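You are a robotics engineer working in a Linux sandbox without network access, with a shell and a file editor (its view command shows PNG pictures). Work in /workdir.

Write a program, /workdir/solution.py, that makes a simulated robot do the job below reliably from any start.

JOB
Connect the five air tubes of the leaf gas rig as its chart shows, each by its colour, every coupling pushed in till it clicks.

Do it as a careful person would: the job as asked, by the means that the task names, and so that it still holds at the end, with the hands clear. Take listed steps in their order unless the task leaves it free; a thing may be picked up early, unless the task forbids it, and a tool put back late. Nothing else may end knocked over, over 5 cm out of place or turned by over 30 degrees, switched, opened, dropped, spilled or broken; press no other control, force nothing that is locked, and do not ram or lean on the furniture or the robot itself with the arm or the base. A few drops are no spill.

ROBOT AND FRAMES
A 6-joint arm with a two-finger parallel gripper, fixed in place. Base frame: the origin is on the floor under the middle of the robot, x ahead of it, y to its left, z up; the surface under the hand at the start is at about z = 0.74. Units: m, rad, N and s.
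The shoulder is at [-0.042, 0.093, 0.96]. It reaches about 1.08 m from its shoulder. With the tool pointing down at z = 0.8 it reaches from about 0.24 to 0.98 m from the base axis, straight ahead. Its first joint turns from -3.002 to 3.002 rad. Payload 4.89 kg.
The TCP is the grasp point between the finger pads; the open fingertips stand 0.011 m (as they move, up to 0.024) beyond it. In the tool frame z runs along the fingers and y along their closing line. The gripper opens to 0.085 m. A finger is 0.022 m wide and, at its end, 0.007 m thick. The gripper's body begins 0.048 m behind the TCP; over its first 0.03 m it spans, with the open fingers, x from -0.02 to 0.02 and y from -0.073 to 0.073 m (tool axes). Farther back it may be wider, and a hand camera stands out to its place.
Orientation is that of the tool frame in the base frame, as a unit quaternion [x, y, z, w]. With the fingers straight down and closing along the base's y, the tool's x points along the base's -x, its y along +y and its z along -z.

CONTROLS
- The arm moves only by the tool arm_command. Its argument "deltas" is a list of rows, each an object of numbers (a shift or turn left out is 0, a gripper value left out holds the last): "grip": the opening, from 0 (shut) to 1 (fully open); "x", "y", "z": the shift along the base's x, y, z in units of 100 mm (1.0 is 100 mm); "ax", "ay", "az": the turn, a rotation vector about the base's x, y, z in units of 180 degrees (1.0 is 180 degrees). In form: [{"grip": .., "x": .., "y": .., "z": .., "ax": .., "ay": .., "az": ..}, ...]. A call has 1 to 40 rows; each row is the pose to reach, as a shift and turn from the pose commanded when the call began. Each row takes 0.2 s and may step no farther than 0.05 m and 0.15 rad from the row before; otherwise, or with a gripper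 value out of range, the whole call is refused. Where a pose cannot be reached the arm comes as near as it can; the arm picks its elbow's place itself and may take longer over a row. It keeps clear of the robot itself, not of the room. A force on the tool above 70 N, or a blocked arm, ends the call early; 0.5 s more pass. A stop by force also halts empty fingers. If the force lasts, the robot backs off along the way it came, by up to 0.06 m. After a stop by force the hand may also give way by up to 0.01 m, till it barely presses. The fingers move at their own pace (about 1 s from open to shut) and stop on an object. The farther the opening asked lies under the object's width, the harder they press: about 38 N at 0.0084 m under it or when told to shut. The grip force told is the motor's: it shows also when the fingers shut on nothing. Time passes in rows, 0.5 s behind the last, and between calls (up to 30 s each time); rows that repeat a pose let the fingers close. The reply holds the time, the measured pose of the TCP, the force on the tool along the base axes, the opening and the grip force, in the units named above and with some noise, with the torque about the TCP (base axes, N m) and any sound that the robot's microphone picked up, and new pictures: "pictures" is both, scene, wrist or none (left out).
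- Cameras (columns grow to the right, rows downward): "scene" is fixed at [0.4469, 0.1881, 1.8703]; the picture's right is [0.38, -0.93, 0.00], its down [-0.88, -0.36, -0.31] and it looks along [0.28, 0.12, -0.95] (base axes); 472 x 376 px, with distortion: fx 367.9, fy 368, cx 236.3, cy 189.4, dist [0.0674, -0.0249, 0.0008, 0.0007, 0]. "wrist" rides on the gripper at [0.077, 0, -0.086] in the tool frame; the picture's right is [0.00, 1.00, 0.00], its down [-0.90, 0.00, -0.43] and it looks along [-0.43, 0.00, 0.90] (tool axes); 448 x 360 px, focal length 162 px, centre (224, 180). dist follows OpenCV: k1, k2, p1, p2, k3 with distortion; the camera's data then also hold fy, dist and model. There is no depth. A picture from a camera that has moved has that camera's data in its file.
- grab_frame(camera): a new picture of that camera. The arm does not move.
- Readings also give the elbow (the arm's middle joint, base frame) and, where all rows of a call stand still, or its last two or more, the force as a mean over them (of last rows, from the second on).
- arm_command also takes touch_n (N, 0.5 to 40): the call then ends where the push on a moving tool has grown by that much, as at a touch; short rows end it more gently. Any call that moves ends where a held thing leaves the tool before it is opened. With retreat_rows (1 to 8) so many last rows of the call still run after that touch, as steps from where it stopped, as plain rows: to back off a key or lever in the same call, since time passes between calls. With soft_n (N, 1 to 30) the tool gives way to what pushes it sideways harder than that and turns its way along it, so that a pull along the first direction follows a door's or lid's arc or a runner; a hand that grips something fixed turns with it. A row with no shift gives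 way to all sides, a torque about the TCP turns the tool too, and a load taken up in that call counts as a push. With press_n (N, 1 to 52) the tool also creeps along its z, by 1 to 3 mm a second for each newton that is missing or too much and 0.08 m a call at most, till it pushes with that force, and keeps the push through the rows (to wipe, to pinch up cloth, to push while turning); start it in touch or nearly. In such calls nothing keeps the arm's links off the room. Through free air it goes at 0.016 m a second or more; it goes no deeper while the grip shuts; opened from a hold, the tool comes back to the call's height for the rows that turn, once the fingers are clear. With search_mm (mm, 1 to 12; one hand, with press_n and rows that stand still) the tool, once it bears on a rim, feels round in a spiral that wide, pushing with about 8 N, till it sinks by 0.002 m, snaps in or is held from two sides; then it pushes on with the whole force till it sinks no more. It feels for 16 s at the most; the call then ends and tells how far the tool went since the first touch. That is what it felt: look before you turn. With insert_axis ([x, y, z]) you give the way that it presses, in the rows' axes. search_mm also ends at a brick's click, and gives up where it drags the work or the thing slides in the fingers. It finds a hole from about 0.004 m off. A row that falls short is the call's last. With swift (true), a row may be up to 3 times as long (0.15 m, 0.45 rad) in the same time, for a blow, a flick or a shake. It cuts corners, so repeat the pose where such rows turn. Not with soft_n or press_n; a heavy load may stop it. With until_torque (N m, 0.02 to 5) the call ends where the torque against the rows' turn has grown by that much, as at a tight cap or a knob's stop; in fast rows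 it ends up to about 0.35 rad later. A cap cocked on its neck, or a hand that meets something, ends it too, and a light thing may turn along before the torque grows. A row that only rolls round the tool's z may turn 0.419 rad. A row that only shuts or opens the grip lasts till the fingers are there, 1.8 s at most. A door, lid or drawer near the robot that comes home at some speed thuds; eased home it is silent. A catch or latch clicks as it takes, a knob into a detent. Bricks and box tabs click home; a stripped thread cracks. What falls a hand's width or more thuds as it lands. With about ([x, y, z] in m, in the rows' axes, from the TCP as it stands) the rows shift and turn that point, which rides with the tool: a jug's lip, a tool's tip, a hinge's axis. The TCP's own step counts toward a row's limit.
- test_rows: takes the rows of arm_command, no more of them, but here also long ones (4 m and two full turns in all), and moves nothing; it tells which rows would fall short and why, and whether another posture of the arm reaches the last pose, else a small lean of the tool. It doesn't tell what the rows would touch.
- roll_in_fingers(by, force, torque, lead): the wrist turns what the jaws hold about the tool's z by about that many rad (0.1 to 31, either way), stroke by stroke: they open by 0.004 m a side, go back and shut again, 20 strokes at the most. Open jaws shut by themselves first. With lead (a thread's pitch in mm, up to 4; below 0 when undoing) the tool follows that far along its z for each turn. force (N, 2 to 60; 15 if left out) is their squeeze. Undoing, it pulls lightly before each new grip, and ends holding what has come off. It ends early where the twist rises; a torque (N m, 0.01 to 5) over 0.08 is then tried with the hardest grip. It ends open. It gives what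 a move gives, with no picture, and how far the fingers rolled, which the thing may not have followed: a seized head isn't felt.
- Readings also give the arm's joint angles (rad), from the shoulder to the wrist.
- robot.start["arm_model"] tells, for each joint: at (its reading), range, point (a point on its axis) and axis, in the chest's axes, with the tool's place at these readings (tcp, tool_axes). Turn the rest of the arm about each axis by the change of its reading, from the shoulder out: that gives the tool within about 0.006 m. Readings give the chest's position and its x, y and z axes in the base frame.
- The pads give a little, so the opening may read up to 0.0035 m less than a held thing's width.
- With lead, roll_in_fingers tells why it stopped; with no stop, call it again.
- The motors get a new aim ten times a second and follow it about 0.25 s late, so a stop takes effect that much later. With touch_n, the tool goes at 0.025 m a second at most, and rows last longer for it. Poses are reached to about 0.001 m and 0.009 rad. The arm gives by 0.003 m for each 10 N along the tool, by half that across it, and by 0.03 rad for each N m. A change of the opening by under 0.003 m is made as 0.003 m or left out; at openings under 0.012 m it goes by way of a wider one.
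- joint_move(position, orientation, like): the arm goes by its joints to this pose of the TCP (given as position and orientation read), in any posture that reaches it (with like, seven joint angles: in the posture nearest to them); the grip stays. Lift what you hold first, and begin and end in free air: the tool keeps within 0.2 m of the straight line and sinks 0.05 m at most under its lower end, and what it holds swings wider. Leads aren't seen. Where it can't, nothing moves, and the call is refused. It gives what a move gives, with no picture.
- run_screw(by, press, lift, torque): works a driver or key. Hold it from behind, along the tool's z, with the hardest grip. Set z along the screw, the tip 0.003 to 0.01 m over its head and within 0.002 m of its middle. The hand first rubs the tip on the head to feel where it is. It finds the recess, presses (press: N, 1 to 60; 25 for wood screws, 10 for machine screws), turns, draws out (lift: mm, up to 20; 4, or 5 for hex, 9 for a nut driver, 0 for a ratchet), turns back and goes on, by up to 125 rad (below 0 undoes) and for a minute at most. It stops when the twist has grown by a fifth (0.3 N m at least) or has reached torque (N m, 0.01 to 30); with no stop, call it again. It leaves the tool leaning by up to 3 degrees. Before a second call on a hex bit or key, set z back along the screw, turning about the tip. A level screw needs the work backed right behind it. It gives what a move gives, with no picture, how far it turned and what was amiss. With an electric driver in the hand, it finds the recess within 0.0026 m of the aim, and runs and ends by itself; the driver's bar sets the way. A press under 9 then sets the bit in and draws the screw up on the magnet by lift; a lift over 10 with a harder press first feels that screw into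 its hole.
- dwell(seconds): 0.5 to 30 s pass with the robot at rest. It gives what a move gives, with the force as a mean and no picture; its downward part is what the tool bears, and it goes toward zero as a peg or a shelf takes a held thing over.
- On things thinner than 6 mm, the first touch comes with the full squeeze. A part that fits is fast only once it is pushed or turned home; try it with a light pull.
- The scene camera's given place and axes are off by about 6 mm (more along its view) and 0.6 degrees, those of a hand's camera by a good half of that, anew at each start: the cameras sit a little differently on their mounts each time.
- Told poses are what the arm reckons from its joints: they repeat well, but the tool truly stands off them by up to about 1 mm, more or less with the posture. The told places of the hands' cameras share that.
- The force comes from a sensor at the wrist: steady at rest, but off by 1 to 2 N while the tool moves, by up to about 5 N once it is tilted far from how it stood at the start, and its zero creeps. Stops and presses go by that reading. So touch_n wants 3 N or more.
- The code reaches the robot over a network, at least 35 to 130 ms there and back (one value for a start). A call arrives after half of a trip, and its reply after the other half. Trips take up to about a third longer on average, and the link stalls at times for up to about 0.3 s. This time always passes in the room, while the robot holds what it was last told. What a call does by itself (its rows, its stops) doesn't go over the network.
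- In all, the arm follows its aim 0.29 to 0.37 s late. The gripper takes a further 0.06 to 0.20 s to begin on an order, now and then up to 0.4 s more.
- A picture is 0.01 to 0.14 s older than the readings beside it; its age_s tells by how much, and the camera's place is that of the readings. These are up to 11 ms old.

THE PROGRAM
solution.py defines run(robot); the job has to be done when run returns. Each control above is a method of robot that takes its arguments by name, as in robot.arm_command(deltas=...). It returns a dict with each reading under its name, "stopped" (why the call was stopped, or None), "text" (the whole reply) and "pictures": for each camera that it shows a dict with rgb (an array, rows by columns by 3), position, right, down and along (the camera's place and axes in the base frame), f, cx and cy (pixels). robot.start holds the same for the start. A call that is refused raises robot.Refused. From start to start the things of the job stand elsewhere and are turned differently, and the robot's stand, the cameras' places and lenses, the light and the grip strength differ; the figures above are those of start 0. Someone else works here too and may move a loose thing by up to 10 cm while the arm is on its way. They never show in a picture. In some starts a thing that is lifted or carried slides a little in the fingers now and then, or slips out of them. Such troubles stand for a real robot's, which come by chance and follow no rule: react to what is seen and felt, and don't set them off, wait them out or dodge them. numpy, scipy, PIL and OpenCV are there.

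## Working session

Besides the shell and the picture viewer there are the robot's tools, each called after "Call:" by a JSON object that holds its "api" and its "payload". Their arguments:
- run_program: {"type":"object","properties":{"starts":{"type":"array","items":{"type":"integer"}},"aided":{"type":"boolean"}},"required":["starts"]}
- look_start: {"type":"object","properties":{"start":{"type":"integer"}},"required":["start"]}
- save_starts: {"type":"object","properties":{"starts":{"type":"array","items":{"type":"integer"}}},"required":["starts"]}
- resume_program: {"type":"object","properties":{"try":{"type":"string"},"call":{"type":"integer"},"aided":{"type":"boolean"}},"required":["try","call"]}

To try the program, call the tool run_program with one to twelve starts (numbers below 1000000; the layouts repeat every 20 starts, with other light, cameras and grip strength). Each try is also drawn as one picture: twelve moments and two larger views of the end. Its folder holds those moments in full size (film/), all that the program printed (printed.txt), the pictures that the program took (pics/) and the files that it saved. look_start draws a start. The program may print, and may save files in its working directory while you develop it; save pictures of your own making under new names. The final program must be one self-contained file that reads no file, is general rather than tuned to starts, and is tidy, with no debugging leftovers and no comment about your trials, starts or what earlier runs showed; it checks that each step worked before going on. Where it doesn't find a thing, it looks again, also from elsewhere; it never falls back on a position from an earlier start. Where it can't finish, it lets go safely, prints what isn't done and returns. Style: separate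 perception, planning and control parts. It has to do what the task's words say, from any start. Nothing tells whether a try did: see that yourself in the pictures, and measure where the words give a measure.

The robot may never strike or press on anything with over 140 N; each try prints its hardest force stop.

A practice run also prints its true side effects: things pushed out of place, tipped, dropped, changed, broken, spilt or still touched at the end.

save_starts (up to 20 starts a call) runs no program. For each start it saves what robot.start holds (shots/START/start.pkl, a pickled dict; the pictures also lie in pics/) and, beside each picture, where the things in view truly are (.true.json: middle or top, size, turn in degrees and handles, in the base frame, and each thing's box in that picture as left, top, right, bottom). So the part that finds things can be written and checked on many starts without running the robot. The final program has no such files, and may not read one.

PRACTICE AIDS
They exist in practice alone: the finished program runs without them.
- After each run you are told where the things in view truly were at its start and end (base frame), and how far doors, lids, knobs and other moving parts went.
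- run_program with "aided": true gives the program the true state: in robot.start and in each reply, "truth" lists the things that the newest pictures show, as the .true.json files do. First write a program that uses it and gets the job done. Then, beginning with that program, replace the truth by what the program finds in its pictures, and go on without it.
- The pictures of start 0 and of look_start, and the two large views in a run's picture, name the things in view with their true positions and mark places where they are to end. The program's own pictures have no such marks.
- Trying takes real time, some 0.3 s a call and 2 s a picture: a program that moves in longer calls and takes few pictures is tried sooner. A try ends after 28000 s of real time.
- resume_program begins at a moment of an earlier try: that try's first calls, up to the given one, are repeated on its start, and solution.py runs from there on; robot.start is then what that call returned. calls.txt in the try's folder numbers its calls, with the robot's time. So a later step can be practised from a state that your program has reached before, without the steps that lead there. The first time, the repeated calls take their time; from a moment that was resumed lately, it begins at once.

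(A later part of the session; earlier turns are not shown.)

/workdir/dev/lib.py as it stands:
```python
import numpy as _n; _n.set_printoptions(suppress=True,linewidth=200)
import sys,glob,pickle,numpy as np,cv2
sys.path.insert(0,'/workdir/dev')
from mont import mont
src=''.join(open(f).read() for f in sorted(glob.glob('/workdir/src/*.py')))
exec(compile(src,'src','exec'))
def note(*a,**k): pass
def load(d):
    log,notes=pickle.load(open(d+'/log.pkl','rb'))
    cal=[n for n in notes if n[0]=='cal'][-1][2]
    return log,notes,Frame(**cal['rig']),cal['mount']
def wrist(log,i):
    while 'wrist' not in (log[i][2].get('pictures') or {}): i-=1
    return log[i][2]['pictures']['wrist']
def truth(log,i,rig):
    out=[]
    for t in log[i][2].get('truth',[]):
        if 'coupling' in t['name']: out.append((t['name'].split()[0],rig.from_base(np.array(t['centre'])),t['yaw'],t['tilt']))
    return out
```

```bash
cd /workdir && cat src/55_eye.py src/60_job.py
```

```text
def guess_rig(hand):
    """Rough frames of the rig, from both cameras; for each further one the arm goes elsewhere."""
    def best():
        return max((spot_panel(hand.picture(camera)) for camera in ("scene", "wrist")), key=lambda found: found[0])

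    x, y, height = hand.pose.tip
    score, rig = best()
    if score > 0.7:
        yield rig
    ahead = np.arctan2(y, x)
    ahead += np.clip(wrap(np.arctan2(rig.origin[1], rig.origin[0]) - ahead), -1.0, 1.0)
    for bearing in ahead + np.array([0.0, 0.5, -0.5, 0.25, -0.25]):
        hand.use_frame(BASE)
        hand.move(hand.pose.at_height(height), Pose(0.42 * level(bearing) + height * UP, bearing, np.radians(30)),
                  rest=2, pictures="both")
        score, rig = best()
        if score > 0.55:
            yield rig


def calibrate(hand, rig):
    """Look at the rings from all sides.  Gives the rig's frame, the camera's mount and the table's colour, or None."""
    hand.use_frame(rig)
    hand.move(Pose(np.array([-0.15, 0, 0.20]), 0, np.radians(30)), rest=2, pictures="wrist", opening=OPEN)
    first = hand.picture()
    _, rig = spot_panel(first, rig)
    sightings = [(first, find_rings(View(first, rig), 0.03))]
    note("first", rings=len(sightings[0][1]))
    if len(sightings[0][1]) < 6:
        return None
    rig, mount, misfit = fit_panel(sightings, rig, np.zeros(6))
    for *tip, heading, tilt in ((-0.09, 0.10, 0.08, -35, 35), (-0.06, 0.10, 0.07, 0, 18),
                                (-0.07, 0.0, 0.12, 40, 0), (-0.07, 0.0, 0.12, -40, 0),
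                                (-0.06, -0.10, 0.07, 0, 18), (-0.09, -0.10, 0.08, 35, 35)):
        hand.use_frame(rig)
        hand.move(Pose(np.array(tip), *np.radians([heading, tilt])), rest=2, pictures="wrist")
        picture = hand.picture()
        rings = find_rings(View(picture, rig, mount), 0.008)
        if rings:
            sightings.append((picture, rings))
            rig, mount, misfit = fit_panel(sightings, rig, mount)
    note("rings", n=[len(rings) for _, rings in sightings], misfit=misfit)
    if len(sightings) < 4 or misfit > 0.5:
        return None
    hand.use_frame(rig)
    return rig, mount, table_colour(View(first, rig, mount))


class Scout:
    """Takes the wrist camera round to find couplings, and remembers where the loose ones were seen."""

    def __init__(self, hand, plan, calibration):
        self.hand, self.plan, self.calibration = hand, plan, calibration
        self.loose = {colour: [] for colour in COLOURS}

    def sight(self):
        return Sight(self.hand.picture(), *self.calibration)

    def look(self, pose):
        self.hand.move(*self.plan.way(self.hand.pose, pose, OPEN), rest=2, pictures="wrist", opening=OPEN)
        return self.sight()

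    def look_at(self, x, y, height, behind=0.0):
        """Look at a place on the table from above, or from as near to that as the rig and the arm allow."""
        target = np.array([x, y, 0.0])
        pose = self.plan.view(target, np.array([-behind, 0.0, height]), border=50)
        return self.look(pose or self.plan.within_reach(Pose(target + [-0.05, 0, 0.28], 0.0, np.radians(25))))

    def is_loose(self, sight, coupling):
        """Whether a coupling lies on the table, and is not one of those in the panel."""
        around = coupling.centre + grid(*[np.linspace(-0.03, 0.03, 7)] * 2, 0.0)
        pixel = sight.project(coupling.centre)
        seats = [seated_coupling(coupling.colour, port) for port in self.plan.ports_taken(coupling.colour)]
        return (sight.sample(sight.table, around).mean() > 0.2
                and all(outside_by(sight.outline(seat), pixel[None])[0] > 1 for seat in seats))

    def spot(self, sight, colour):
        """The loose couplings of a colour that a picture from above shows."""
        found = find_couplings([sight], colour, sight.position - 0.4, sight.position + 0.4)
        return [coupling for coupling in found if self.is_loose(sight, coupling)]

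    def survey(self):
        """Note where all the loose couplings lie."""
        for x, y, low, high in ((0.02, -0.34, -1.0, -0.15), (-0.08, 0.0, -0.15, 0.15), (0.0, 0.33, 0.15, 1.0)):
            sight = self.look_at(x, y, 0.40)
            for colour in COLOURS:
                self.loose[colour] += [c for c in self.spot(sight, colour) if low < c.centre[1] < high]
        note("survey", loose=self.loose)

    def search(self, colour):
        """Look for the loose couplings of a colour, first where they were last, and give them."""
        taken = self.plan.ports_taken(colour)
        places = []
        if self.loose[colour]:
            x, y, _ = np.mean([coupling.centre for coupling in self.loose[colour]], axis=0)
            places.append((x, y, 0.25 if taken else 0.31))
        if taken:
            y = PORT_PLACES[taken[0]][1]
            places += [(-0.1, y + 0.1, 0.27), (-0.1, y - 0.1, 0.27), (-0.17, y, 0.35),
                       (-0.05, y + 0.08, 0.16, 0.12), (-0.05, y - 0.08, 0.16, 0.12), (0.05, y, 0.35)]
        else:
            places += [(x, y, 0.38) for x in (-0.08, 0.1, -0.18) for y in (-0.35, 0.0, 0.35, 0.55)]
            places += [(-0.05, y, 0.16, 0.12) for y in (-0.15, 0.0, 0.15)]
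        for place in places:
            self.loose[colour] = self.spot(self.look_at(*place), colour)[:3 - len(taken)]
            if self.loose[colour]:
                break
        note("search", colour=colour, n=len(self.loose[colour]), k=places.index(place))
        return self.loose[colour]

    def look_round(self, target, heading):
        """Close sights of a place from up to three sides."""
        across, along = left_of(wrap(2 * heading) / 2), level(wrap(2 * heading) / 2)
        sights = []
        for offset in (0.05 * across - 0.06 * along, 0.0 * along, -0.05 * across - 0.06 * along):
            pose = self.plan.view(target, offset + 0.15 * UP, self.hand.pose.heading)
            if pose is not None:
                sights.append(self.look(pose))
        return sights

    def measure(self, rough):
        """Gives a loose coupling as it is measured from close by, or None, and the sights."""
        for swing in (0.0, 0.8):
            sights = self.look_round(rough.centre, rough.heading + swing)
            for some in filter(lambda some: len(some) > 1, [sights, *combinations(sights, 2)]):
                found = find_couplings(some, rough.colour, rough.centre - 0.045, rough.centre + 0.045)
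                found = [coupling for coupling in found if self.is_loose(some[0], coupling)]
                if found:
                    coupling = min(found, key=lambda c: np.linalg.norm(c.centre - rough.centre))
                    note("measure", rough=rough, coupling=coupling, n=len(some) + 10 * (swing > 0))
                    return coupling, sights
        note("measure", rough=rough, coupling=None, n=len(sights))
        return None, sights

    def inspect(self, port, colour):
        """Gives the coupling in a port as it is measured from close by, or None, and the sights."""
        sights = self.look_round(seated_coupling(colour, port).centre - [0.015, 0, 0], 0.0)
        return coupling_in_port(sights, colour, port), sights

    def doubtful_ports(self):
        """The ports that were plugged, but do not look so from in front of the panel."""
        sights = [self.look_at(-0.03, y, 0.2, 0.07) for y in (-0.17, -0.085, 0.0, 0.085, 0.17)]
        doubtful = []
        for port, colour in self.plan.seated.items():
            nearest = sorted(sights, key=lambda sight: abs(sight.position[1] - PORT_PLACES[port][1]))[:2]
            coupling = coupling_in_port(nearest, colour, port)
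            note("port", port=port, gap=None if coupling is None else gap_to_panel(coupling))
            if coupling is None or gap_to_panel(coupling) > MOST_GAP:
                doubtful.append(port)
        return doubtful


CARRY_HEIGHT = 0.33
MOST_TRIES = 14
SIDE_GIVE = np.array([0.0, 0.00015, 0.0003])  # m for each N across a push
# Where to try the nozzle next when it meets the panel: to the left, up, and tipped up by degrees.
PROBES = ((0, 0, 0), (0, 0.0015, 4), (0, -0.003, 0), (0, 0.0035, 7), (0.003, 0, 0), (-0.003, 0, 0),
          (0, -0.006, 0), (0, 0.006, 9))


class Fitter:
    """Takes, carries and plugs couplings, and checks each step by grip, force and sound."""

    def __init__(self, hand, plan, scout):
        self.hand, self.plan, self.scout = hand, plan, scout

    def holds(self, grasp):
        width, slack = (2 * TUBE_RADIUS, 0.003) if grasp.coupling is None else (2 * SLEEVE_RADIUS, 0.0012)
        return abs(self.hand.opening + 0.0003 - width) < slack

    def take(self, grasp):
        """Go down round a coupling or a tube and shut the fingers.  Gives the grasp as it came about, or None."""
        hand, pose = self.hand, grasp.pose
        if not hand.move(*self.plan.way(hand.pose, pose.shifted(0.045 * UP), OPEN), opening=grasp.opening):
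            self.plan.failed_grasps.append(grasp)
            return None
        if hand.move(pose.shifted(0.016 * UP), speed=0.08) and hand.move(pose, speed=0.025, touch_n=4, rest=1):
            short = 0.0
        else:
            short = max(hand.pose.tip[2] - pose.tip[2], 0.0)
        held = False
        if short < 0.0035:
            grasp = replace(grasp, pose=pose.shifted(short * UP))
            hand.move(grasp.pose, opening=grasp.opening, rest=1)
            hand.move(opening=0, rest=1)
            held = self.holds(grasp)
        note("take", grasp=grasp, short=short, width=hand.opening, held=held)
        if held:
            return grasp
        self.plan.failed_grasps.append(grasp)
        self.let_go(grasp.opening)
        return None

    def let_go(self, opening=OPEN):
        """Open the fingers, and draw them up and back."""
        hand = self.hand
        hand.move(opening=opening, rest=1)
        hand.move(self.plan.within_reach(hand.pose.shifted(-0.055 * hand.pose.axes[:, 2])), speed=0.1)

    def set_down(self, end, opening):
        """Bring what is held to a place on the table, gently enough not to pull on its tube, and let go."""
        hand = self.hand
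        height = max(hand.pose.tip[2], 0.016)
        hand.move(hand.pose.at_height(height), end.at_height(height), speed=0.025, touch_n=4)
        hand.move(hand.pose.at_height(end.tip[2] + 0.001), speed=0.025, touch_n=4)
        self.let_go(opening)

    def make_way(self, grasp, coupling):
        """Move a coupling that cannot be plugged from where it lies: by this grasp, or else by its tube."""
        colour, (x, y, _) = coupling.colour, coupling.centre
        sight = self.scout.look_at(x - 0.04, y, 0.32)
        taken = self.plan.ports_taken(colour)
        others = self.scout.loose[colour] + [seated_coupling(colour, port) for port in taken]
        pinches = islice(self.plan.pinches(sight, coupling, others), 8)
        for grasp in chain([] if grasp is None else [grasp], pinches):
            end = self.plan.free_place(sight, grasp, coupling, taken[0] if taken else None)
            note("drag", grasp=grasp, end=end)
            if end is not None:
                if self.take(grasp):
                    self.set_down(end, grasp.opening)
                    self.scout.loose[colour] = [replace(coupling, centre=coupling.centre + end.tip - grasp.pose.tip)]
                return True
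        return False

    def carry(self, grasp, port, aside):
        """Bring the held coupling before its port.  With aside, the whole tube is lifted and let down there."""
        hand, plan = self.hand, self.plan
        seat = seated_coupling(grasp.coupling.colour, port)
        before = grasp.pose_for(seat).shifted([-0.02, 0, 0])
        near = before.shifted([-0.02, 0, 0.025])
        lifted = plan.within_reach(hand.pose.shifted(0.03 * UP))
        if aside is None:
            legs = [(plan.way(lifted, near, 2 * SLEEVE_RADIUS, 0.07), 0.12, 0)]
        else:
            high = hand.pose.at_height(CARRY_HEIGHT)
            over = replace(before, tip=np.array([-0.06, before.tip[1] + aside, CARRY_HEIGHT]))
            corner = [high.shifted([-0.06 - high.tip[0], 0, 0])] if high.tip[0] > -0.02 else []
            way = [plan.within_reach(pose) for pose in (high.at_height(0.12), high, *corner, over, over.at_height(0.27))]
            legs = [(way[:-1], 0.15, 8), (way[-1:], 0.08, 0), ([near], 0.12, 0)]
        for way, speed, rest in [([lifted], 0.08, 0), *legs]:
            if not (hand.move(*way, speed=speed, rest=rest) and self.holds(grasp)):
                self.scout.loose[seat.colour] = [grasp.coupling_at(hand.pose)]
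                return False
        self.scout.loose[seat.colour] = [replace(seat, centre=seat.centre + [-0.07, 1.5 * (aside or 0), 0])]
        hand.move(rest=1, pictures="wrist"); note("held", grasp=grasp)
        return hand.move(before, speed=0.06)

    def push(self, home):
        """Push the nozzle in by small steps, giving way to side forces, till it clicks; back out if it sticks."""
        hand = self.hand
        outside = home.shifted([-NOZZLE_LENGTH - 0.005, 0, 0])
        hand.move(outside, speed=0.03, rest=4)
        hand.has_heard("snap")
        free, give = hand.force, np.zeros(3)
        trail = []
        for aim in np.r_[-8, -6, -4, -2, 0, 2, np.arange(3.5, 12, 1.5)] / 1000:
            moved = hand.move(home.shifted(give + [aim, 0, 0]), speed=0.015, rest=4)
            force = hand.force - free
            trail.append((round((hand.measured().tip[0] - home.tip[0]) * 1000, 1), round(-force[0])))
            if hand.has_heard("snap"):
                note("pushed", ok=True, trail=trail, give=give)
                return True
            if not moved or -force[0] > np.interp(aim, [-0.008, 0.002], [9, 26]):
                break
            give = np.clip(give + force * SIDE_GIVE, -0.006, 0.006)
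        note("pushed", ok=False, trail=trail, give=give)
        hand.move(outside.shifted(give), speed=0.03)
        return False

    def push_in(self, grasp, port):
        """Push the held coupling into the port, feeling round for it if need be.  Tells whether it clicked."""
        seat = seated_coupling(grasp.coupling.colour, port)
        for left, up, pitch in PROBES:
            if not self.holds(grasp):
                break
            if self.push(grasp.pose_for(replace(seat, centre=seat.centre + [0, left, up], pitch=np.radians(pitch)))):
                return True
        return False

    def put_down(self, grasp):
        """Lay the coupling on a free place in front of the panel, if it is still held."""
        hand, plan, colour = self.hand, self.plan, grasp.coupling.colour
        if hand.opening < TUBE_RADIUS / 2:
            hand.move(opening=OPEN, rest=1)
            return
        x, y, _ = hand.pose.tip
        flat = Coupling(colour, np.array([min(x, -0.07), y, SLEEVE_RADIUS]), hand.pose.heading)
        low = replace(grasp, pose=grasp.pose_for(flat), coupling=flat)
        hand.move(hand.pose.shifted([min(-0.04 - x, 0), 0, 0]), speed=0.06)
        hand.move(plan.within_reach(low.pose.at_height(0.12).shifted([0.02, 0, 0])), speed=0.1, rest=2, pictures="wrist")
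        taken = plan.ports_taken(colour)
        end = plan.free_place(self.scout.sight(), low, flat, taken[0] if taken else None) or low.pose
        note("put_down", end=end)
        hand.move(end.at_height(0.07), end.at_height(0.03), speed=0.08)
        self.set_down(end, OPEN)
        self.scout.loose[colour] = [low.coupling_at(end)]

    def plug(self, grasp, port, brought):
        """Push in a coupling that was brought to its port and let go; put it down if that fails."""
        if brought and self.push_in(grasp, port):
            self.plan.seated[port] = grasp.coupling.colour
            self.hand.move(self.hand.measured(), speed=0.03)
            self.let_go()
        else:
            self.put_down(grasp)


class Job:
    """Works through the tubes till every port of the chart is seen to be plugged."""

    def __init__(self, hand, plan, calibration):
        self.hand, self.plan = hand, plan
        self.scout = Scout(hand, plan, calibration)
        self.fitter = Fitter(hand, plan, self.scout)
        self.tries = dict.fromkeys(COLOURS, 0)

    def plug_an_end(self, colour):
        """One attempt to bring an end of this tube into a port, or at least to a better place."""
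        plan, scout, fitter = self.plan, self.scout, self.fitter
        stuck = []
        for rough, port, aside in plan.ends_to_try(scout.search(colour), scout.loose):
            if not any(plan.coupling_grasps(rough)):
                stuck.append((None, rough))
                continue
            coupling, sights = scout.measure(rough)
            if coupling is None:
                if self.tries[colour] > 3:
                    stuck.append((None, rough))
                continue
            grasp = plan.best_grasp(sights, coupling)
            note("grasp", grasp=grasp, port=port, aside=aside, cost=0)
            if grasp is None or not grasp.can_plug or grasp.cost > 2:
                stuck.append((grasp if grasp is not None and grasp.cost < 6 else None, coupling))
                continue
            grasp = fitter.take(grasp)
            if grasp is not None:
                fitter.plug(grasp, port, fitter.carry(grasp, port, aside))
            return
        for grasp, coupling in sorted(stuck, key=lambda option: option[0] is None):
            if fitter.make_way(grasp, coupling):
                return

    def check_ports(self):
        """Look at the plugged ports.  An empty one is to be done again, and a coupling that stands out is pushed home."""
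        for port in self.scout.doubtful_ports():
            coupling, sights = self.scout.inspect(port, self.plan.seated[port])
            note("inspect", port=port, gap=None if coupling is None else gap_to_panel(coupling))
            if coupling is not None and gap_to_panel(coupling) <= MOST_GAP:
                continue
            del self.plan.seated[port]
            grasp = None if coupling is None else self.plan.best_grasp(sights, coupling)
            if grasp is not None and grasp.can_plug and self.fitter.take(grasp):
                self.fitter.plug(grasp, port, True)

    def next_colour(self):
        """The tube to work on, or None when there is nothing more to try."""
        left = [colour for colour in COLOURS
                if len(self.plan.ports_taken(colour)) < 2 and self.tries[colour] < MOST_TRIES]
        return self.plan.next_tube(left, self.scout.loose) if left else None

    def run(self):
        self.scout.survey()
        while self.next_colour() is not None:
            colour = self.next_colour()
            self.tries[colour] += 1
            note("try", colour=colour)
            self.plug_an_end(colour)
            if self.hand.has_heard("pop") or self.next_colour() is None:
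                self.check_ports()
        self.scout.look_at(-0.1, 0.0, 0.32)
        note("end", seated=dict(self.plan.seated), tries=self.tries)


def run(robot):
    arm = Arm(robot.start)
    hand = Hand(robot, arm)
    seated = {}
    try:
        calibration = next(filter(None, (calibrate(hand, rig) for rig in guess_rig(hand))), None)
        if calibration is None:
            print("The rig's panel was not found.")
        else:
            note("cal", rig=calibration[0], mount=calibration[1], table=calibration[2])
            Job(hand, Planner(arm, calibration[0], robot.start["pictures"]["wrist"], seated), calibration).run()
    except robot.Refused as refusal:
        print(f"Stopped, as a move was refused: {refusal}")
        hand.withdraw()
    missing = [f"{colour} to {PORTS[port]}" for colour in COLOURS for port in PORTS_OF[colour] if port not in seated]
    print("Not connected: " + ", ".join(missing) if missing else "All five tubes are connected.")
```

```bash
cd /workdir && cat dev/story.py dev/lands.py dev/ends.py dev/rec.py dev/mkexp.py dev/seq.py; ls; ls runs 2>/dev/null | tail -20
```

```text
from lib import *
import re
def C(d): return None if d is None else Coupling(**d)
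def fc(d): return 'None' if d is None else f"{np.round(d['centre'],3)} h{np.degrees(wrap(d['heading'])):.0f} p{np.degrees(d['pitch']):.0f}"
def near_truth(log,i,rig,c):
    T=[t for t in truth(log,i,rig) if t[0]==c['colour']]
    if not T: return ''
    t=min(T,key=lambda t:np.linalg.norm(t[1]-c['centre']))
    return f" err{np.round((c['centre']-t[1])*1000,1)} dh{np.degrees(wrap(c['heading']+rig.yaw-np.radians(t[2]+90))):.0f} tp{90-t[3]:.0f}"
def story(d,lo=0,hi=10**6,brief=False):
    log,notes,rig,mount=load(d); ev=[]
    for tag,i,k in notes:
        s=None
        if tag=='try': s='== '+k['colour']
        elif tag=='survey': s='survey '+str({c:len(v) for c,v in k['loose'].items()})
        elif tag=='measure': s=f"measure n{k['n']} "+(fc(k['coupling'])+near_truth(log,i,rig,k['coupling']) if k['coupling'] else 'NONE '+fc(k['rough']))
        elif tag=='grasp': g=k['grasp']; s='grasp '+('None' if g is None else f"tilt{np.degrees(g['pose']['tilt']):.0f} o{g['opening']} cost{g['cost']:.1f}")+f" port{k['port']} aside{k['aside']} c{k['cost']:.1f}"
        elif tag=='take': s=f"take short{k['short']*1000:.1f} w{k['width']*1000:.1f} {k['held']}"
        elif tag=='drag': g=k['grasp']; s=f"drag {'pinch' if g['coupling'] is None else 'coupling'} {g['pose']['tip'].round(3)} h{np.degrees(g['pose']['heading']):.0f} c{g['cost']:.1f} -> "+('None' if k['end'] is None else f"{k['end']['tip'].round(3)} h{np.degrees(k['end']['heading']):.0f}")
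        elif tag=='pushed': s=('snap ' if k['ok'] else 'MISS ')+' '.join('%g:%d'%t if isinstance(t,tuple) else '%g:%d'%tuple(t) for t in k['trail'])+' g'+str((k['give'][1:]*1000).round(1) if 'give' in k else '')
        elif tag=='search': s=None if k['k']==0 else f"SEARCH{k['k']} n{k['n']}"
        elif tag=='port': s=f"p{k['port']}:"+('None' if k['gap'] is None else '%.1f'%(k['gap']*1000))
        elif tag=='cover': s='c%.2f'%k['cover']
        elif tag=='put_down': s='put_down '+str(k['end']['tip'].round(3))
        elif tag=='held':
            r=log[i][2]; g=k['grasp']; G=Grasp(Pose(**g['pose']),0,0,C(g['coupling']))
            p=Pose.of_tool(rig.from_base(np.array(r['position'])),rig.axes.T@Rotation.from_quat(r['orientation']).as_matrix()); c=G.coupling_at(p)
            s=f"held w{r['grip_width']*1000:.1f}"+near_truth(log,i,rig,c.__dict__)+''.join(f' {a}={np.round(b,4)}' for a,b in k.items() if a!='grasp')
        elif tag not in('fit','cal'): s=tag+' '+str(k)[:200]
        if s: ev.append((i,s))
    for i,(n,kw,r) in enumerate(log):
        if r.get('stopped') and not ({'touch_n','search_mm'}&set(kw)): ev.append((i-.1,'!! stopped: '+r['stopped'][:120]))
        if 'out of reach' in r.get('text',''): ev.append((i-.1,'!! reach'))
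        if r.get('heard') and r['heard']!='snap': ev.append((i-.1,'!! heard '+r['heard']))
    line=''
    def print(l,p=__builtins__['print'] if isinstance(__builtins__,dict) else __builtins__.print):
        if brief:
            if 'snap' in l and 'MISS' not in l and 'SEARCH' not in l and 'inspect' not in l and '!!' not in l or '==' not in l: return
            l=re.sub(r' err\[([^]]*)\]',lambda m:' e['+','.join(str(round(float(x))) for x in m.group(1).split())+']',l); l=re.sub(r'\|\d+ end.*','',l); l=re.sub(r'\|\d+ ','|',l); l=re.sub(r' +',' ',l).replace('measure n3','m').replace('take short0.0 ','take ').replace('grasp tilt','g').replace(' o0.03 ',' ').replace('asideNone c0.0','')
            l=re.sub(r'held w12.\d e\[-?[01],-?[01],-?[01]\] dh-?[012] tp-?[012] ','ok',l)
        p(l)
    for i,s in sorted(ev,key=lambda e:e[0]):
        if lo<=i<=hi:
            if s.startswith('=='): print(line); line=f'[{i}] {s}'
            else: line+=f' |{round(i)} {s}'
    print(line)
if __name__=='__main__':
    if sys.argv[1]=='-b':
        for a in sys.argv[2:]:
            for d in sorted(glob.glob('runs/'+a)): print('#',d); story(d,brief=True)
    else: story(glob.glob('runs/'+sys.argv[1])[0],*map(int,sys.argv[2:]))
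from lib import *
import collections
R=collections.defaultdict(list)
for d in sorted(sum([glob.glob('runs/'+a) for a in sys.argv[1:]],[])):
    log,notes,rig,mount=load(d); first=None; done=False
    for n,(tag,i,k) in enumerate(notes):
        if tag=='grasp' and k['aside'] is not None and k['grasp']:
            c=Coupling(**k['grasp']['coupling']); T=[t for j in range(max(i-4,0),i+1) for t in truth(log,j,rig) if t[0]==c.colour and np.linalg.norm(t[1]-c.centre)>.015]
            side=np.sign((T[-1][1]-c.centre)@left_of(c.heading)) if T else 0
            first=(k['port'],k['aside'],side,c); done=False
        elif tag=='pushed' and k['ok'] and first: done=True
        elif tag=='measure' and done and k['coupling']:
            c=Coupling(**k['coupling']); port,aside,side,c0=first; first=None; done=False
            if side: R[round(aside*side,2)].append(f"{d[5:8]}_{d.split('start')[1]}{c.colour[0]}:{c.centre[0]*100:.0f},{(c.centre[1]-PORT_PLACES[port][1])*side*100:.0f},h{np.degrees(wrap(c.heading))*side:.0f}")
for a in sorted(R): print(a,' '.join(R[a]))
from lib import *
ims=[]
for d in sorted(sum([glob.glob('runs/'+a) for a in sys.argv[1:]],[])):
    log,notes,rig,mount=load(d); p=wrist(log,len(log)-1); v=View(p,rig,mount)
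    im=v.sample(v.rgb,grid(np.arange(0.02,-0.2,-0.0011),np.arange(0.25,-0.25,-0.0011),0.025))[...,::-1].copy()
    cv2.putText(im,d[5:],(4,14),0,0.5,(255,255,255),1); ims.append(im)
mont(ims,'v/ends.png',3,1.0)


# ---- development recorder ----
import pickle as _pk
class _Rec:
    def __init__(s, robot):
        s._r=robot; s.start=robot.start; s.Refused=robot.Refused; s.log=[('start',{},robot.start)]
    def __getattr__(s, name):
        fn=getattr(s._r,name)
        def call(**kw):
            rep=fn(**kw)
            s.log.append((name,{a:b for a,b in kw.items() if a!='deltas'},rep))
            return rep
        return call
_NOTES=[]
_REC=[None]
def note(tag,**kw):
    _NOTES.append((tag,len(_REC[0].log)-1,_plain(kw)))
    if tag=='end': print('seated',len(kw['seated']),'tries',list(kw['tries'].values()))
_run=run
def run(robot):
    r=_Rec(robot); _REC[0]=r
    try: _run(r)
    finally:
        _pk.dump((r.log,_NOTES),open('log.pkl','wb'))
def _plain(x):
    if isinstance(x,(list,tuple)): return [_plain(a) for a in x]
    if isinstance(x,dict): return {k:_plain(v) for k,v in x.items()}
    if hasattr(x,'__dataclass_fields__'): return {k:_plain(getattr(x,k)) for k in x.__dataclass_fields__}
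    return x
# python3 dev/mkexp.py RUN CALL body.py : builds solution.py that resumes with the run's calibration and last grasp
from lib import *
d=glob.glob('runs/'+sys.argv[1])[0]; call=int(sys.argv[2]); log,notes,rig,mount=load(d)
cal=[n for n in notes if n[0]=='cal'][-1][2]
g=[n for n in notes if n[0]=='take' and n[1]<=call][-1][2]['grasp']
port=[n for n in notes if n[0]=='grasp' and n[1]<=call][-1][2]['port']
st={k:v for k,v in log[0][2].items() if k not in('pictures','truth','text')}
st['pictures']={'wrist':{**log[0][2]['pictures']['wrist'],'rgb':np.zeros(log[0][2]['pictures']['wrist']['rgb'].shape,np.uint8)[:,:,:1]}}
import base64,zlib
blob=base64.b64encode(zlib.compress(pickle.dumps((cal,g,port,st)))).decode()
open('solution.py','w').write(src+f'''
import pickle,base64,zlib
cal,g,port,st=pickle.loads(zlib.decompress(base64.b64decode("{blob}")))
np.set_printoptions(suppress=True,precision=1)
def note(tag,**k):
    if tag=='pushed': print(k)
def run(robot):
    rig=Frame(**cal['rig']); arm=Arm(st); hand=Hand(robot,arm); hand.use_frame(rig); hand.pose=hand.measured(0.0)
    grasp=Grasp(Pose(**g['pose']),g['opening'],0,Coupling(**g['coupling'])); colour=grasp.coupling.colour
    plan=Planner(arm,rig,st['pictures']['wrist'],{{}}); scout=Scout(hand,plan,(rig,cal['mount'],cal['table'])); fitter=Fitter(hand,plan,scout)
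    seat=seated_coupling(colour,port); home=grasp.pose_for(seat)
    def show(tag):
        T=[t for t in hand.reply.get('truth',[]) if t['name']==colour+' coupling']
        m=hand.measured(); s=f"{{tag}} hand{{(m.tip-home.tip)*1000}} tilt{{np.degrees(m.tilt-home.tilt):.1f}} F{{hand.force}} M{{np.array(hand.reply['moment'])@rig.axes*100}} w{{hand.opening*1000:.1f}} {{hand.reply.get('heard')}}"
        if T:
            t=min(T,key=lambda t:np.linalg.norm(rig.from_base(np.array(t['centre']))-seat.centre))
            s+=f" true{{(rig.from_base(np.array(t['centre']))-seat.centre)*1000}} yaw{{t['yaw']+90-np.degrees(rig.yaw):.0f}} up{{t['tilt']-90}}"
        print(s)
'''+''.join('    '+l for l in open(sys.argv[3])))
from lib import *
d=glob.glob('runs/'+sys.argv[1])[0]; log,notes,rig,mount=load(d); a=[]
for i in map(int,sys.argv[2:]):
    im=wrist(log,i)['rgb'][...,::-1].copy(); cv2.putText(im,str(i),(4,14),0,0.5,(255,255,255),1); a.append(im)
mont(a,'v/a.png',3,1.1)
dev
pics
runs
shots
solution.py
src
start0
v
010_start19
010_start2
010_start3
010_start37
010_start6
010_start8
011_start8
012_start8
013_start1053
013_start1154
013_start1259
013_start140
013_start241
013_start343
013_start444
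013_start546
013_start647
013_start749
013_start850
013_start952
```

```bash
cd /workdir && python3 dev/story.py -b '013*' | cut -c1-260
```

```text
# runs/013_start1053
# runs/013_start1154
[230] == blue |m [-0.1 -0.221 0.007] h-45 p-1 e[0,-1,0] dh0 tp3 |g16 cost0.0 port8  |take w12.8 True |ok|snap -8.6:3 -7.4:6 -6.7:10 -5.4:11 -4.6:16 -0.2:10 g[0.4 1.5] |c0.92 |p3:-0.1 |c0.90 |p0:-0.5 |c0.88 |p1:0.3 |c0.89 |p4:-0.6 |c0.90 |p2:2.2 |c0.91 |p5:0.0 
# runs/013_start1259
[84] == yellow |measure n2 [-0.082 0.091 0.007] h89 p-5 e[-1,0,-1] dh0 tp0 |g0 cost4.3 port1  |drag coupling [-0.082 0.094 0.001] h-91 c4.3 -> [-0.102 0.129 0.001] h-136 |take w13.0 True
[123] == purple |drag pinch [-0.111 -0.138 0. ] h57 c1.9 -> [-0.146 -0.118 0. ] h57 |take w3.2 True
[260] == blue |m [-0.132 -0.174 0.007] h-60 p2 e[-1,1,-1] dh-0 tp0 |g16 cost1.1 port8  |take w13.0 True |held w13.0 e[-1,0,-1] dh-0 tp0 |snap -9.1:3 -7.7:7 -6.4:9 -5.5:13 -5:17 -0.8:11 g[-0.2 1.8] |!! heard pop |c0.90 |p0:-1.6 |c0.89 |p3:-0.0 |c0.88 |p4:-1.2 |
# runs/013_start140
[161] == yellow |m [0.085 0.303 0.007] h32 p0 e[-1,0,1] dh-0 tp0 |g0 cost4.0 port1 aside-0.06 c0.0 |drag coupling [0.082 0.302 0.001] h32 c4.0 -> [0.082 0.412 0.001] h32 |take w12.8 True
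[201] == yellow |m [-0.127 0.086 0.007] h-36 p3 e[-1,0,0] dh0 tp0 |g16 o0.022 cost1.8 port4  |take w13.2 True |held w13.2 e[-2,0,2] dh1 tp5 |MISS -10.6:9 g[0. 0.] |snap -9.3:5 -8.3:8 -7:10 -6.3:14 -5.4:18 -1.3:11 g[-0.2 1.7]
[227] == red |m [ 0.008 -0.341 0.007] h-17 p-0 e[0,0,0] dh0 tp0 |g16 cost0.0 port3 aside0.12 c0.0 |take w12.8 True |held w12.8 e[0,0,2] dh-0 tp-2 |MISS -8.5:1 -6.9:4 -6.1:6 -4.6:9 -4.3:12 -3.8:17 -3.4:20 -2.9:23 -1.9:24 -0.7:25 1.3:24 3.4:23 g[0.8 4.6] |MISS -
# runs/013_start241
# runs/013_start343
[138] == green |drag pinch [-0.053 0.07 0. ] h23 c0.1 -> [-0.108 0.166 0. ] h23 |take w2.7 True
# runs/013_start444
[234] == blue |measure n2 [-0.117 -0.183 0.006] h-45 p-1 e[0,-1,-1] dh-0 tp1 |g16 cost3.4 port8  |drag coupling [-0.119 -0.181 0.004] h-45 c3.4 -> [-0.099 -0.147 0.004] h-45 |take w12.9 True
# runs/013_start546
[156] == green |drag pinch [ 0.016 -0.444 0.004] h21 c6.4 -> [-0.019 -0.384 0.004] h21 |take w2.7 True
[167] == green |m [ 0.056 -0.38 0.007] h5 p-8 e[0,0,0] dh-1 tp0 |g8 cost0.0 port2 aside-0.09 c0.0 |take w12.8 True |held w12.8 e[-1,0,0] dh0 tp-9 |MISS -8.6:2 -8.1:8 -5.8:8 -5.4:11 -5:16 -4.2:20 -3.7:24 -3:25 -2.1:26 -1.3:27 g[-0. 0.5] |snap -7.4:1 -6.8:1 -4.8
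[258] == blue |m [-0.105 -0.216 0.007] h-45 p1 e[0,0,0] dh0 tp0 |g16 cost0.0 port8  |take w12.8 True |ok|snap -8.9:3 -7.1:7 -6.1:8 -5.6:12 -4.8:15 -0.9:10 g[0.9 1.1] |c0.90 |p3:0.2 |c0.92 |p0:-0.8 |c0.94 |p7:-0.1 |c0.92 |p9:-0.1 |c0.86 |p1:0.5 |c0.90 |p4:-0.1 
# runs/013_start647
[35] == purple |drag pinch [-0.102 -0.05 0. ] h12 c2.4 -> [-0.163 -0.085 0. ] h-34 |take w3.6 True
[169] == yellow |drag pinch [-0.019 0.282 0.004] h2 c0.8 -> [-0.074 0.378 0.004] h2 |take w2.7 True
[180] == yellow |m [-0. 0.359 0.005] h35 p13 e[-6,-4,-1] dh67 tp0 |g29 o0.022 cost0.5 port4 aside0.12 c0.0 |take short5.4 w22.0 False
[189] == yellow |m [-0.003 0.357 0.007] h29 p-19 e[9,4,1] dh42 tp0 |g-3 cost1.2 port4 aside0.12 c0.0 |take short3.5 w0.0 False
[200] == yellow |m NONE [-0.063 0.075 0.007] h17 p0 |m [0.013 0.358 0.007] h-32 p-2 e[0,0,1] dh0 tp0 |g16 o0.022 cost5.7 port1 aside-0.06 c0.0 |drag coupling [0.011 0.36 0.004] h-32 c5.7 -> [0.081 0.36 0.004] h-32 |take short11.5 w22.0 False
[242] == yellow |drag pinch [-0.066 0.174 0.004] h47 c0.2 -> [-0.101 0.154 0.004] h2 |take w2.7 True
# runs/013_start749
# runs/013_start850
# runs/013_start952
[185] == green |drag pinch [-0.058 -0.057 0.004] h-45 c0.2 -> [-0.119 -0.022 0.004] h0 |take w2.8 True
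```

```bash
cd /workdir && python3 dev/lands.py '013*'; echo; python3 dev/lands.py '010*'; echo; python3 dev/story.py '013_start140' 200 330 | cut -c1-1500; python3 dev/story.py '013_start647' 160 270 | cut -c1-900
```

```text
-0.12 013_1259g:-13,-10,h-97 013_343y:-12,-9,h-104
-0.09 013_140r:-11,-8,h-107 013_343b:-11,-9,h-90 013_343r:-11,-8,h-101
-0.06 013_1259y:-8,-7,h-89
0.0 013_343g:-5,-3,h-19
0.03 013_1053p:-7,9,h24 013_1053g:-11,8,h47 013_1154r:-7,10,h32 013_1154p:-7,10,h29 013_1259r:-7,9,h29 013_1259p:-13,5,h55 013_140p:-7,9,h27 013_140g:-3,10,h19 013_241r:-7,8,h22 013_241p:-6,8,h19 013_343p:-10,9,h40 013_444r:-7,9,h30 013_444p:-5,10,h23 013_546r:-7,9,h27 013_546p:-6,9,h25 013_647p:-9,11,h67 013_647g:-7,7,h19 013_749p:-4,11,h22 013_749g:-7,10,h27 013_850r:-9,9,h47 013_850p:-7,9,h30 013_952r:-7,9,h28 013_952p:-8,9,h30
0.06 013_1053b:-8,11,h36 013_140b:-8,12,h36 013_140y:-13,6,h36
0.09 013_1154g:-8,13,h39 013_241g:-10,13,h48 013_444g:-8,14,h43 013_546g:-12,11,h55 013_647b:-8,14,h45 013_749b:-4,16,h38 013_952g:-9,14,h38
0.12 013_1053y:-8,17,h53 013_1053r:-8,19,h59 013_1154y:-9,15,h50 013_1154b:-10,16,h45 013_1259b:-13,11,h60 013_241y:-7,16,h42 013_241b:-9,16,h44 013_444y:-8,16,h46 013_444b:-12,12,h45 013_546y:-8,16,h53 013_546b:-11,15,h45 013_647y:-7,15,h40 013_647r:-10,14,h52 013_749y:-7,14,h32 013_749r:-10,15,h55 013_850y:-9,16,h53 013_850g:-5,19,h47 013_850b:-10,16,h44 013_952y:-10,15,h53 013_952b:-11,15,h48

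-0.09 010_12y:-12,-8,h-109 010_19y:-11,-8,h-95 010_3r:-13,-9,h-112 010_6y:-13,-8,h-105 010_8r:-13,-7,h-119
0.03 010_11p:-6,7,h12 010_11g:-23,17,h151 010_12r:-17,-7,h-130 010_12p:-8,10,h36 010_15p:-7,11,h32 010_15g:-8,11,h34 010_18p:-6,9,h22 010_18g:-6,7,h13 010_19r:-10,10,h43 010_19p:-13,5,h57 010_2p:-4,7,h2 010_2g:-3,3,h-17 010_3p:-6,9,h23 010_3g:-2,12,h14 010_37p:-8,10,h35 010_37g:-8,12,h38 010_6r:-10,14,h53 010_6p:-9,12,h45 010_8p:-12,8,h50 010_8g:-7,12,h32
0.06 010_11y:-13,7,h57 010_12g:-10,14,h50 010_6b:-6,6,h16 010_6g:-15,2,h-57
0.09 010_11b:-8,14,h45 010_12b:-8,13,h43 010_15b:-9,15,h50 010_18b:-8,13,h41 010_19b:-4,14,h33 010_2b:-7,12,h32 010_3b:-10,14,h52 010_37b:-10,13,h51 010_8b:-9,16,h52
0.12 010_11r:-11,15,h57 010_15y:-10,16,h60 010_15r:-8,19,h59 010_18y:-9,18,h58 010_18r:-12,18,h71 010_19g:-13,10,h55 010_2y:-9,17,h59 010_2r:-13,13,h62 010_3y:-7,18,h54 010_37y:-11,15,h60 010_37r:-10,14,h52 010_8y:-10,16,h59


[201] == yellow |205 measure n3 [-0.127  0.086  0.007] h-36 p3 err[-1.3  0.4 -0.5] dh0 tp0 |205 grasp tilt16 o0.022 cost1.8 port4 asideNone c0.0 |210 take short0.0 w13.2 True |213 held w13.2 err[-2.3 -0.1  1.6] dh1 tp5 |216 MISS -10.6:9 g[0. 0.] |224 snap -9.3:5 -8.3:8 -7:10 -6.3:14 -5.4:18 -1.3:11 g[-0.2  1.7]
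[227] == red |231 measure n3 [ 0.008 -0.341  0.007] h-17 p-0 err[ 0.1 -0.  -0.2] dh0 tp0 |231 grasp tilt16 o0.03 cost0.0 port3 aside0.12 c0.0 |236 take short0.0 w12.8 True |242 held w12.8 err[-0.  -0.1  1.5] dh-0 tp-2 |256 MISS -8.5:1 -6.9:4 -6.1:6 -4.6:9 -4.3:12 -3.8:17 -3.4:20 -2.9:23 -1.9:24 -0.7:25 1.3:24 3.4:23 g[0.8 4.6] |270 MISS -7.9:1 -5.8:1 -4.2:0 -1.6:2 -0.9:4 0.2:7 0.4:11 0.5:14 0.4:19 0.6:20 1.3:25 2.1:27 g[0.1 1.4] |282 !! stopped: stopped in row 3: the held thing left the tool; the commanded pose is now the measured one |282 MISS -7.7:0 -6.5:0 -3.7:0 -1.6:0 -0.7:2 -0.6:10 -0.6:14 -0.5:18 -0.4:20 5.4:8 g[-0.3  0.5]
[284] == red |288 measure n3 [-0.126  0.181  0.007] h58 p-0 err[-0.6 -0.4 -0.6] dh0 tp0 |288 grasp tilt16 o0.03 cost0.0 port0 aside0.09 c0.0 |293 take short0.0 w12.8 True |298 held w12.8 err[-0.9  0.1 -0.5] dh3 tp-5 |306 snap -8.4:2 -7.5:5 -6.7:8 -5.3:11 -4.7:14 -0.6:12 g[ 0.2 -0.2]
[309] == red |313 measure n3 [-0.115  0.264  0.008] h107 p-0 err[-0.1 -0.1  0.4] dh1 tp1 |313 grasp tilt16 o0.03 cost0.0 port3 asideNone c0.0 |318 take short0.0 w12.8 True |321 held w12.8 err[-1.9  0.1  0.5] dh0 tp2 |330 snap -8.5:3 -7.4:6 -6.3:8 -5.4:11 -5:14 -4.3:18 -0.2:12 g[0.4 1.9]
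 |166 snap -9:3 -7.8:5 -7:9 -5.5:11 -5:14 -4.2:18 -0.3:10 g[0.2 2.2]
[169] == yellow |171 drag pinch [-0.019  0.282  0.004] h2 c0.8 -> [-0.074  0.378  0.004] h2 |176 take short0.0 w2.7 True
[180] == yellow |184 measure n3 [-0.     0.359  0.005] h35 p13 err[-5.7 -3.7 -1.3] dh67 tp0 |184 grasp tilt29 o0.022 cost0.5 port4 aside0.12 c0.0 |187 take short5.4 w22.0 False
[189] == yellow |193 measure n3 [-0.003  0.357  0.007] h29 p-19 err[8.9 3.8 1.3] dh42 tp0 |193 grasp tilt-3 o0.03 cost1.2 port4 aside0.12 c0.0 |198 take short3.5 w0.0 False
[200] == yellow |207 measure n3 NONE [-0.063  0.075  0.007] h17 p0 |210 measure n3 [0.013 0.358 0.007] h-32 p-2 err[-0.3 -0.3  1.2] dh0 tp0 |210 grasp tilt16 o0.022 cost5.7 port1 aside-0.06 c0.0 |211 drag coupling [0.011 0.36  0.004] h-32 c5.7 -> [0.081 0.36  0.004] h-32 |214 take short11.5 w22.0 False
[216] == yellow |220 measure n3 [-0.012  0.35   0.006] h-10 p4 err[-0.7 -0.5 -0.1] dh2 tp0 |220 grasp tilt16 o0.022 cost1.2 port4 aside0.12 c0.0 |225 take short2.1 w12.8 True |230 held w12.8 err[-0.9  0.3  0.1] dh1 tp0 |239 snap -8.9:3 -8.1:5 -6.5:8 -5.8:11 -4.9:16 -4.5:19 -0.8:11 g[0.3 2. ]
[242] == yellow |244 drag pinch [-0.066  0.174  0.004] h47 c0.2 -> [-0.101  0.154  0.004] h2 |249 take short0.0 w2.7 True
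[253] == yellow |257 measure n3 [-0.075  0.169  0.006] h40 p-1 err[-0.2 -0.7 -1.4] dh0 tp0 |257 grasp tilt16 o0.03 cost0.0 port1 asideNone c0.0 |262 take short0.0 w12.8 True |265 held w12.8 err[-0.7 -0.3 -0.8] dh0 tp0
```

```bash
cd /workdir && python3 dev/ends.py '013*'
```

```text
(no output)
```

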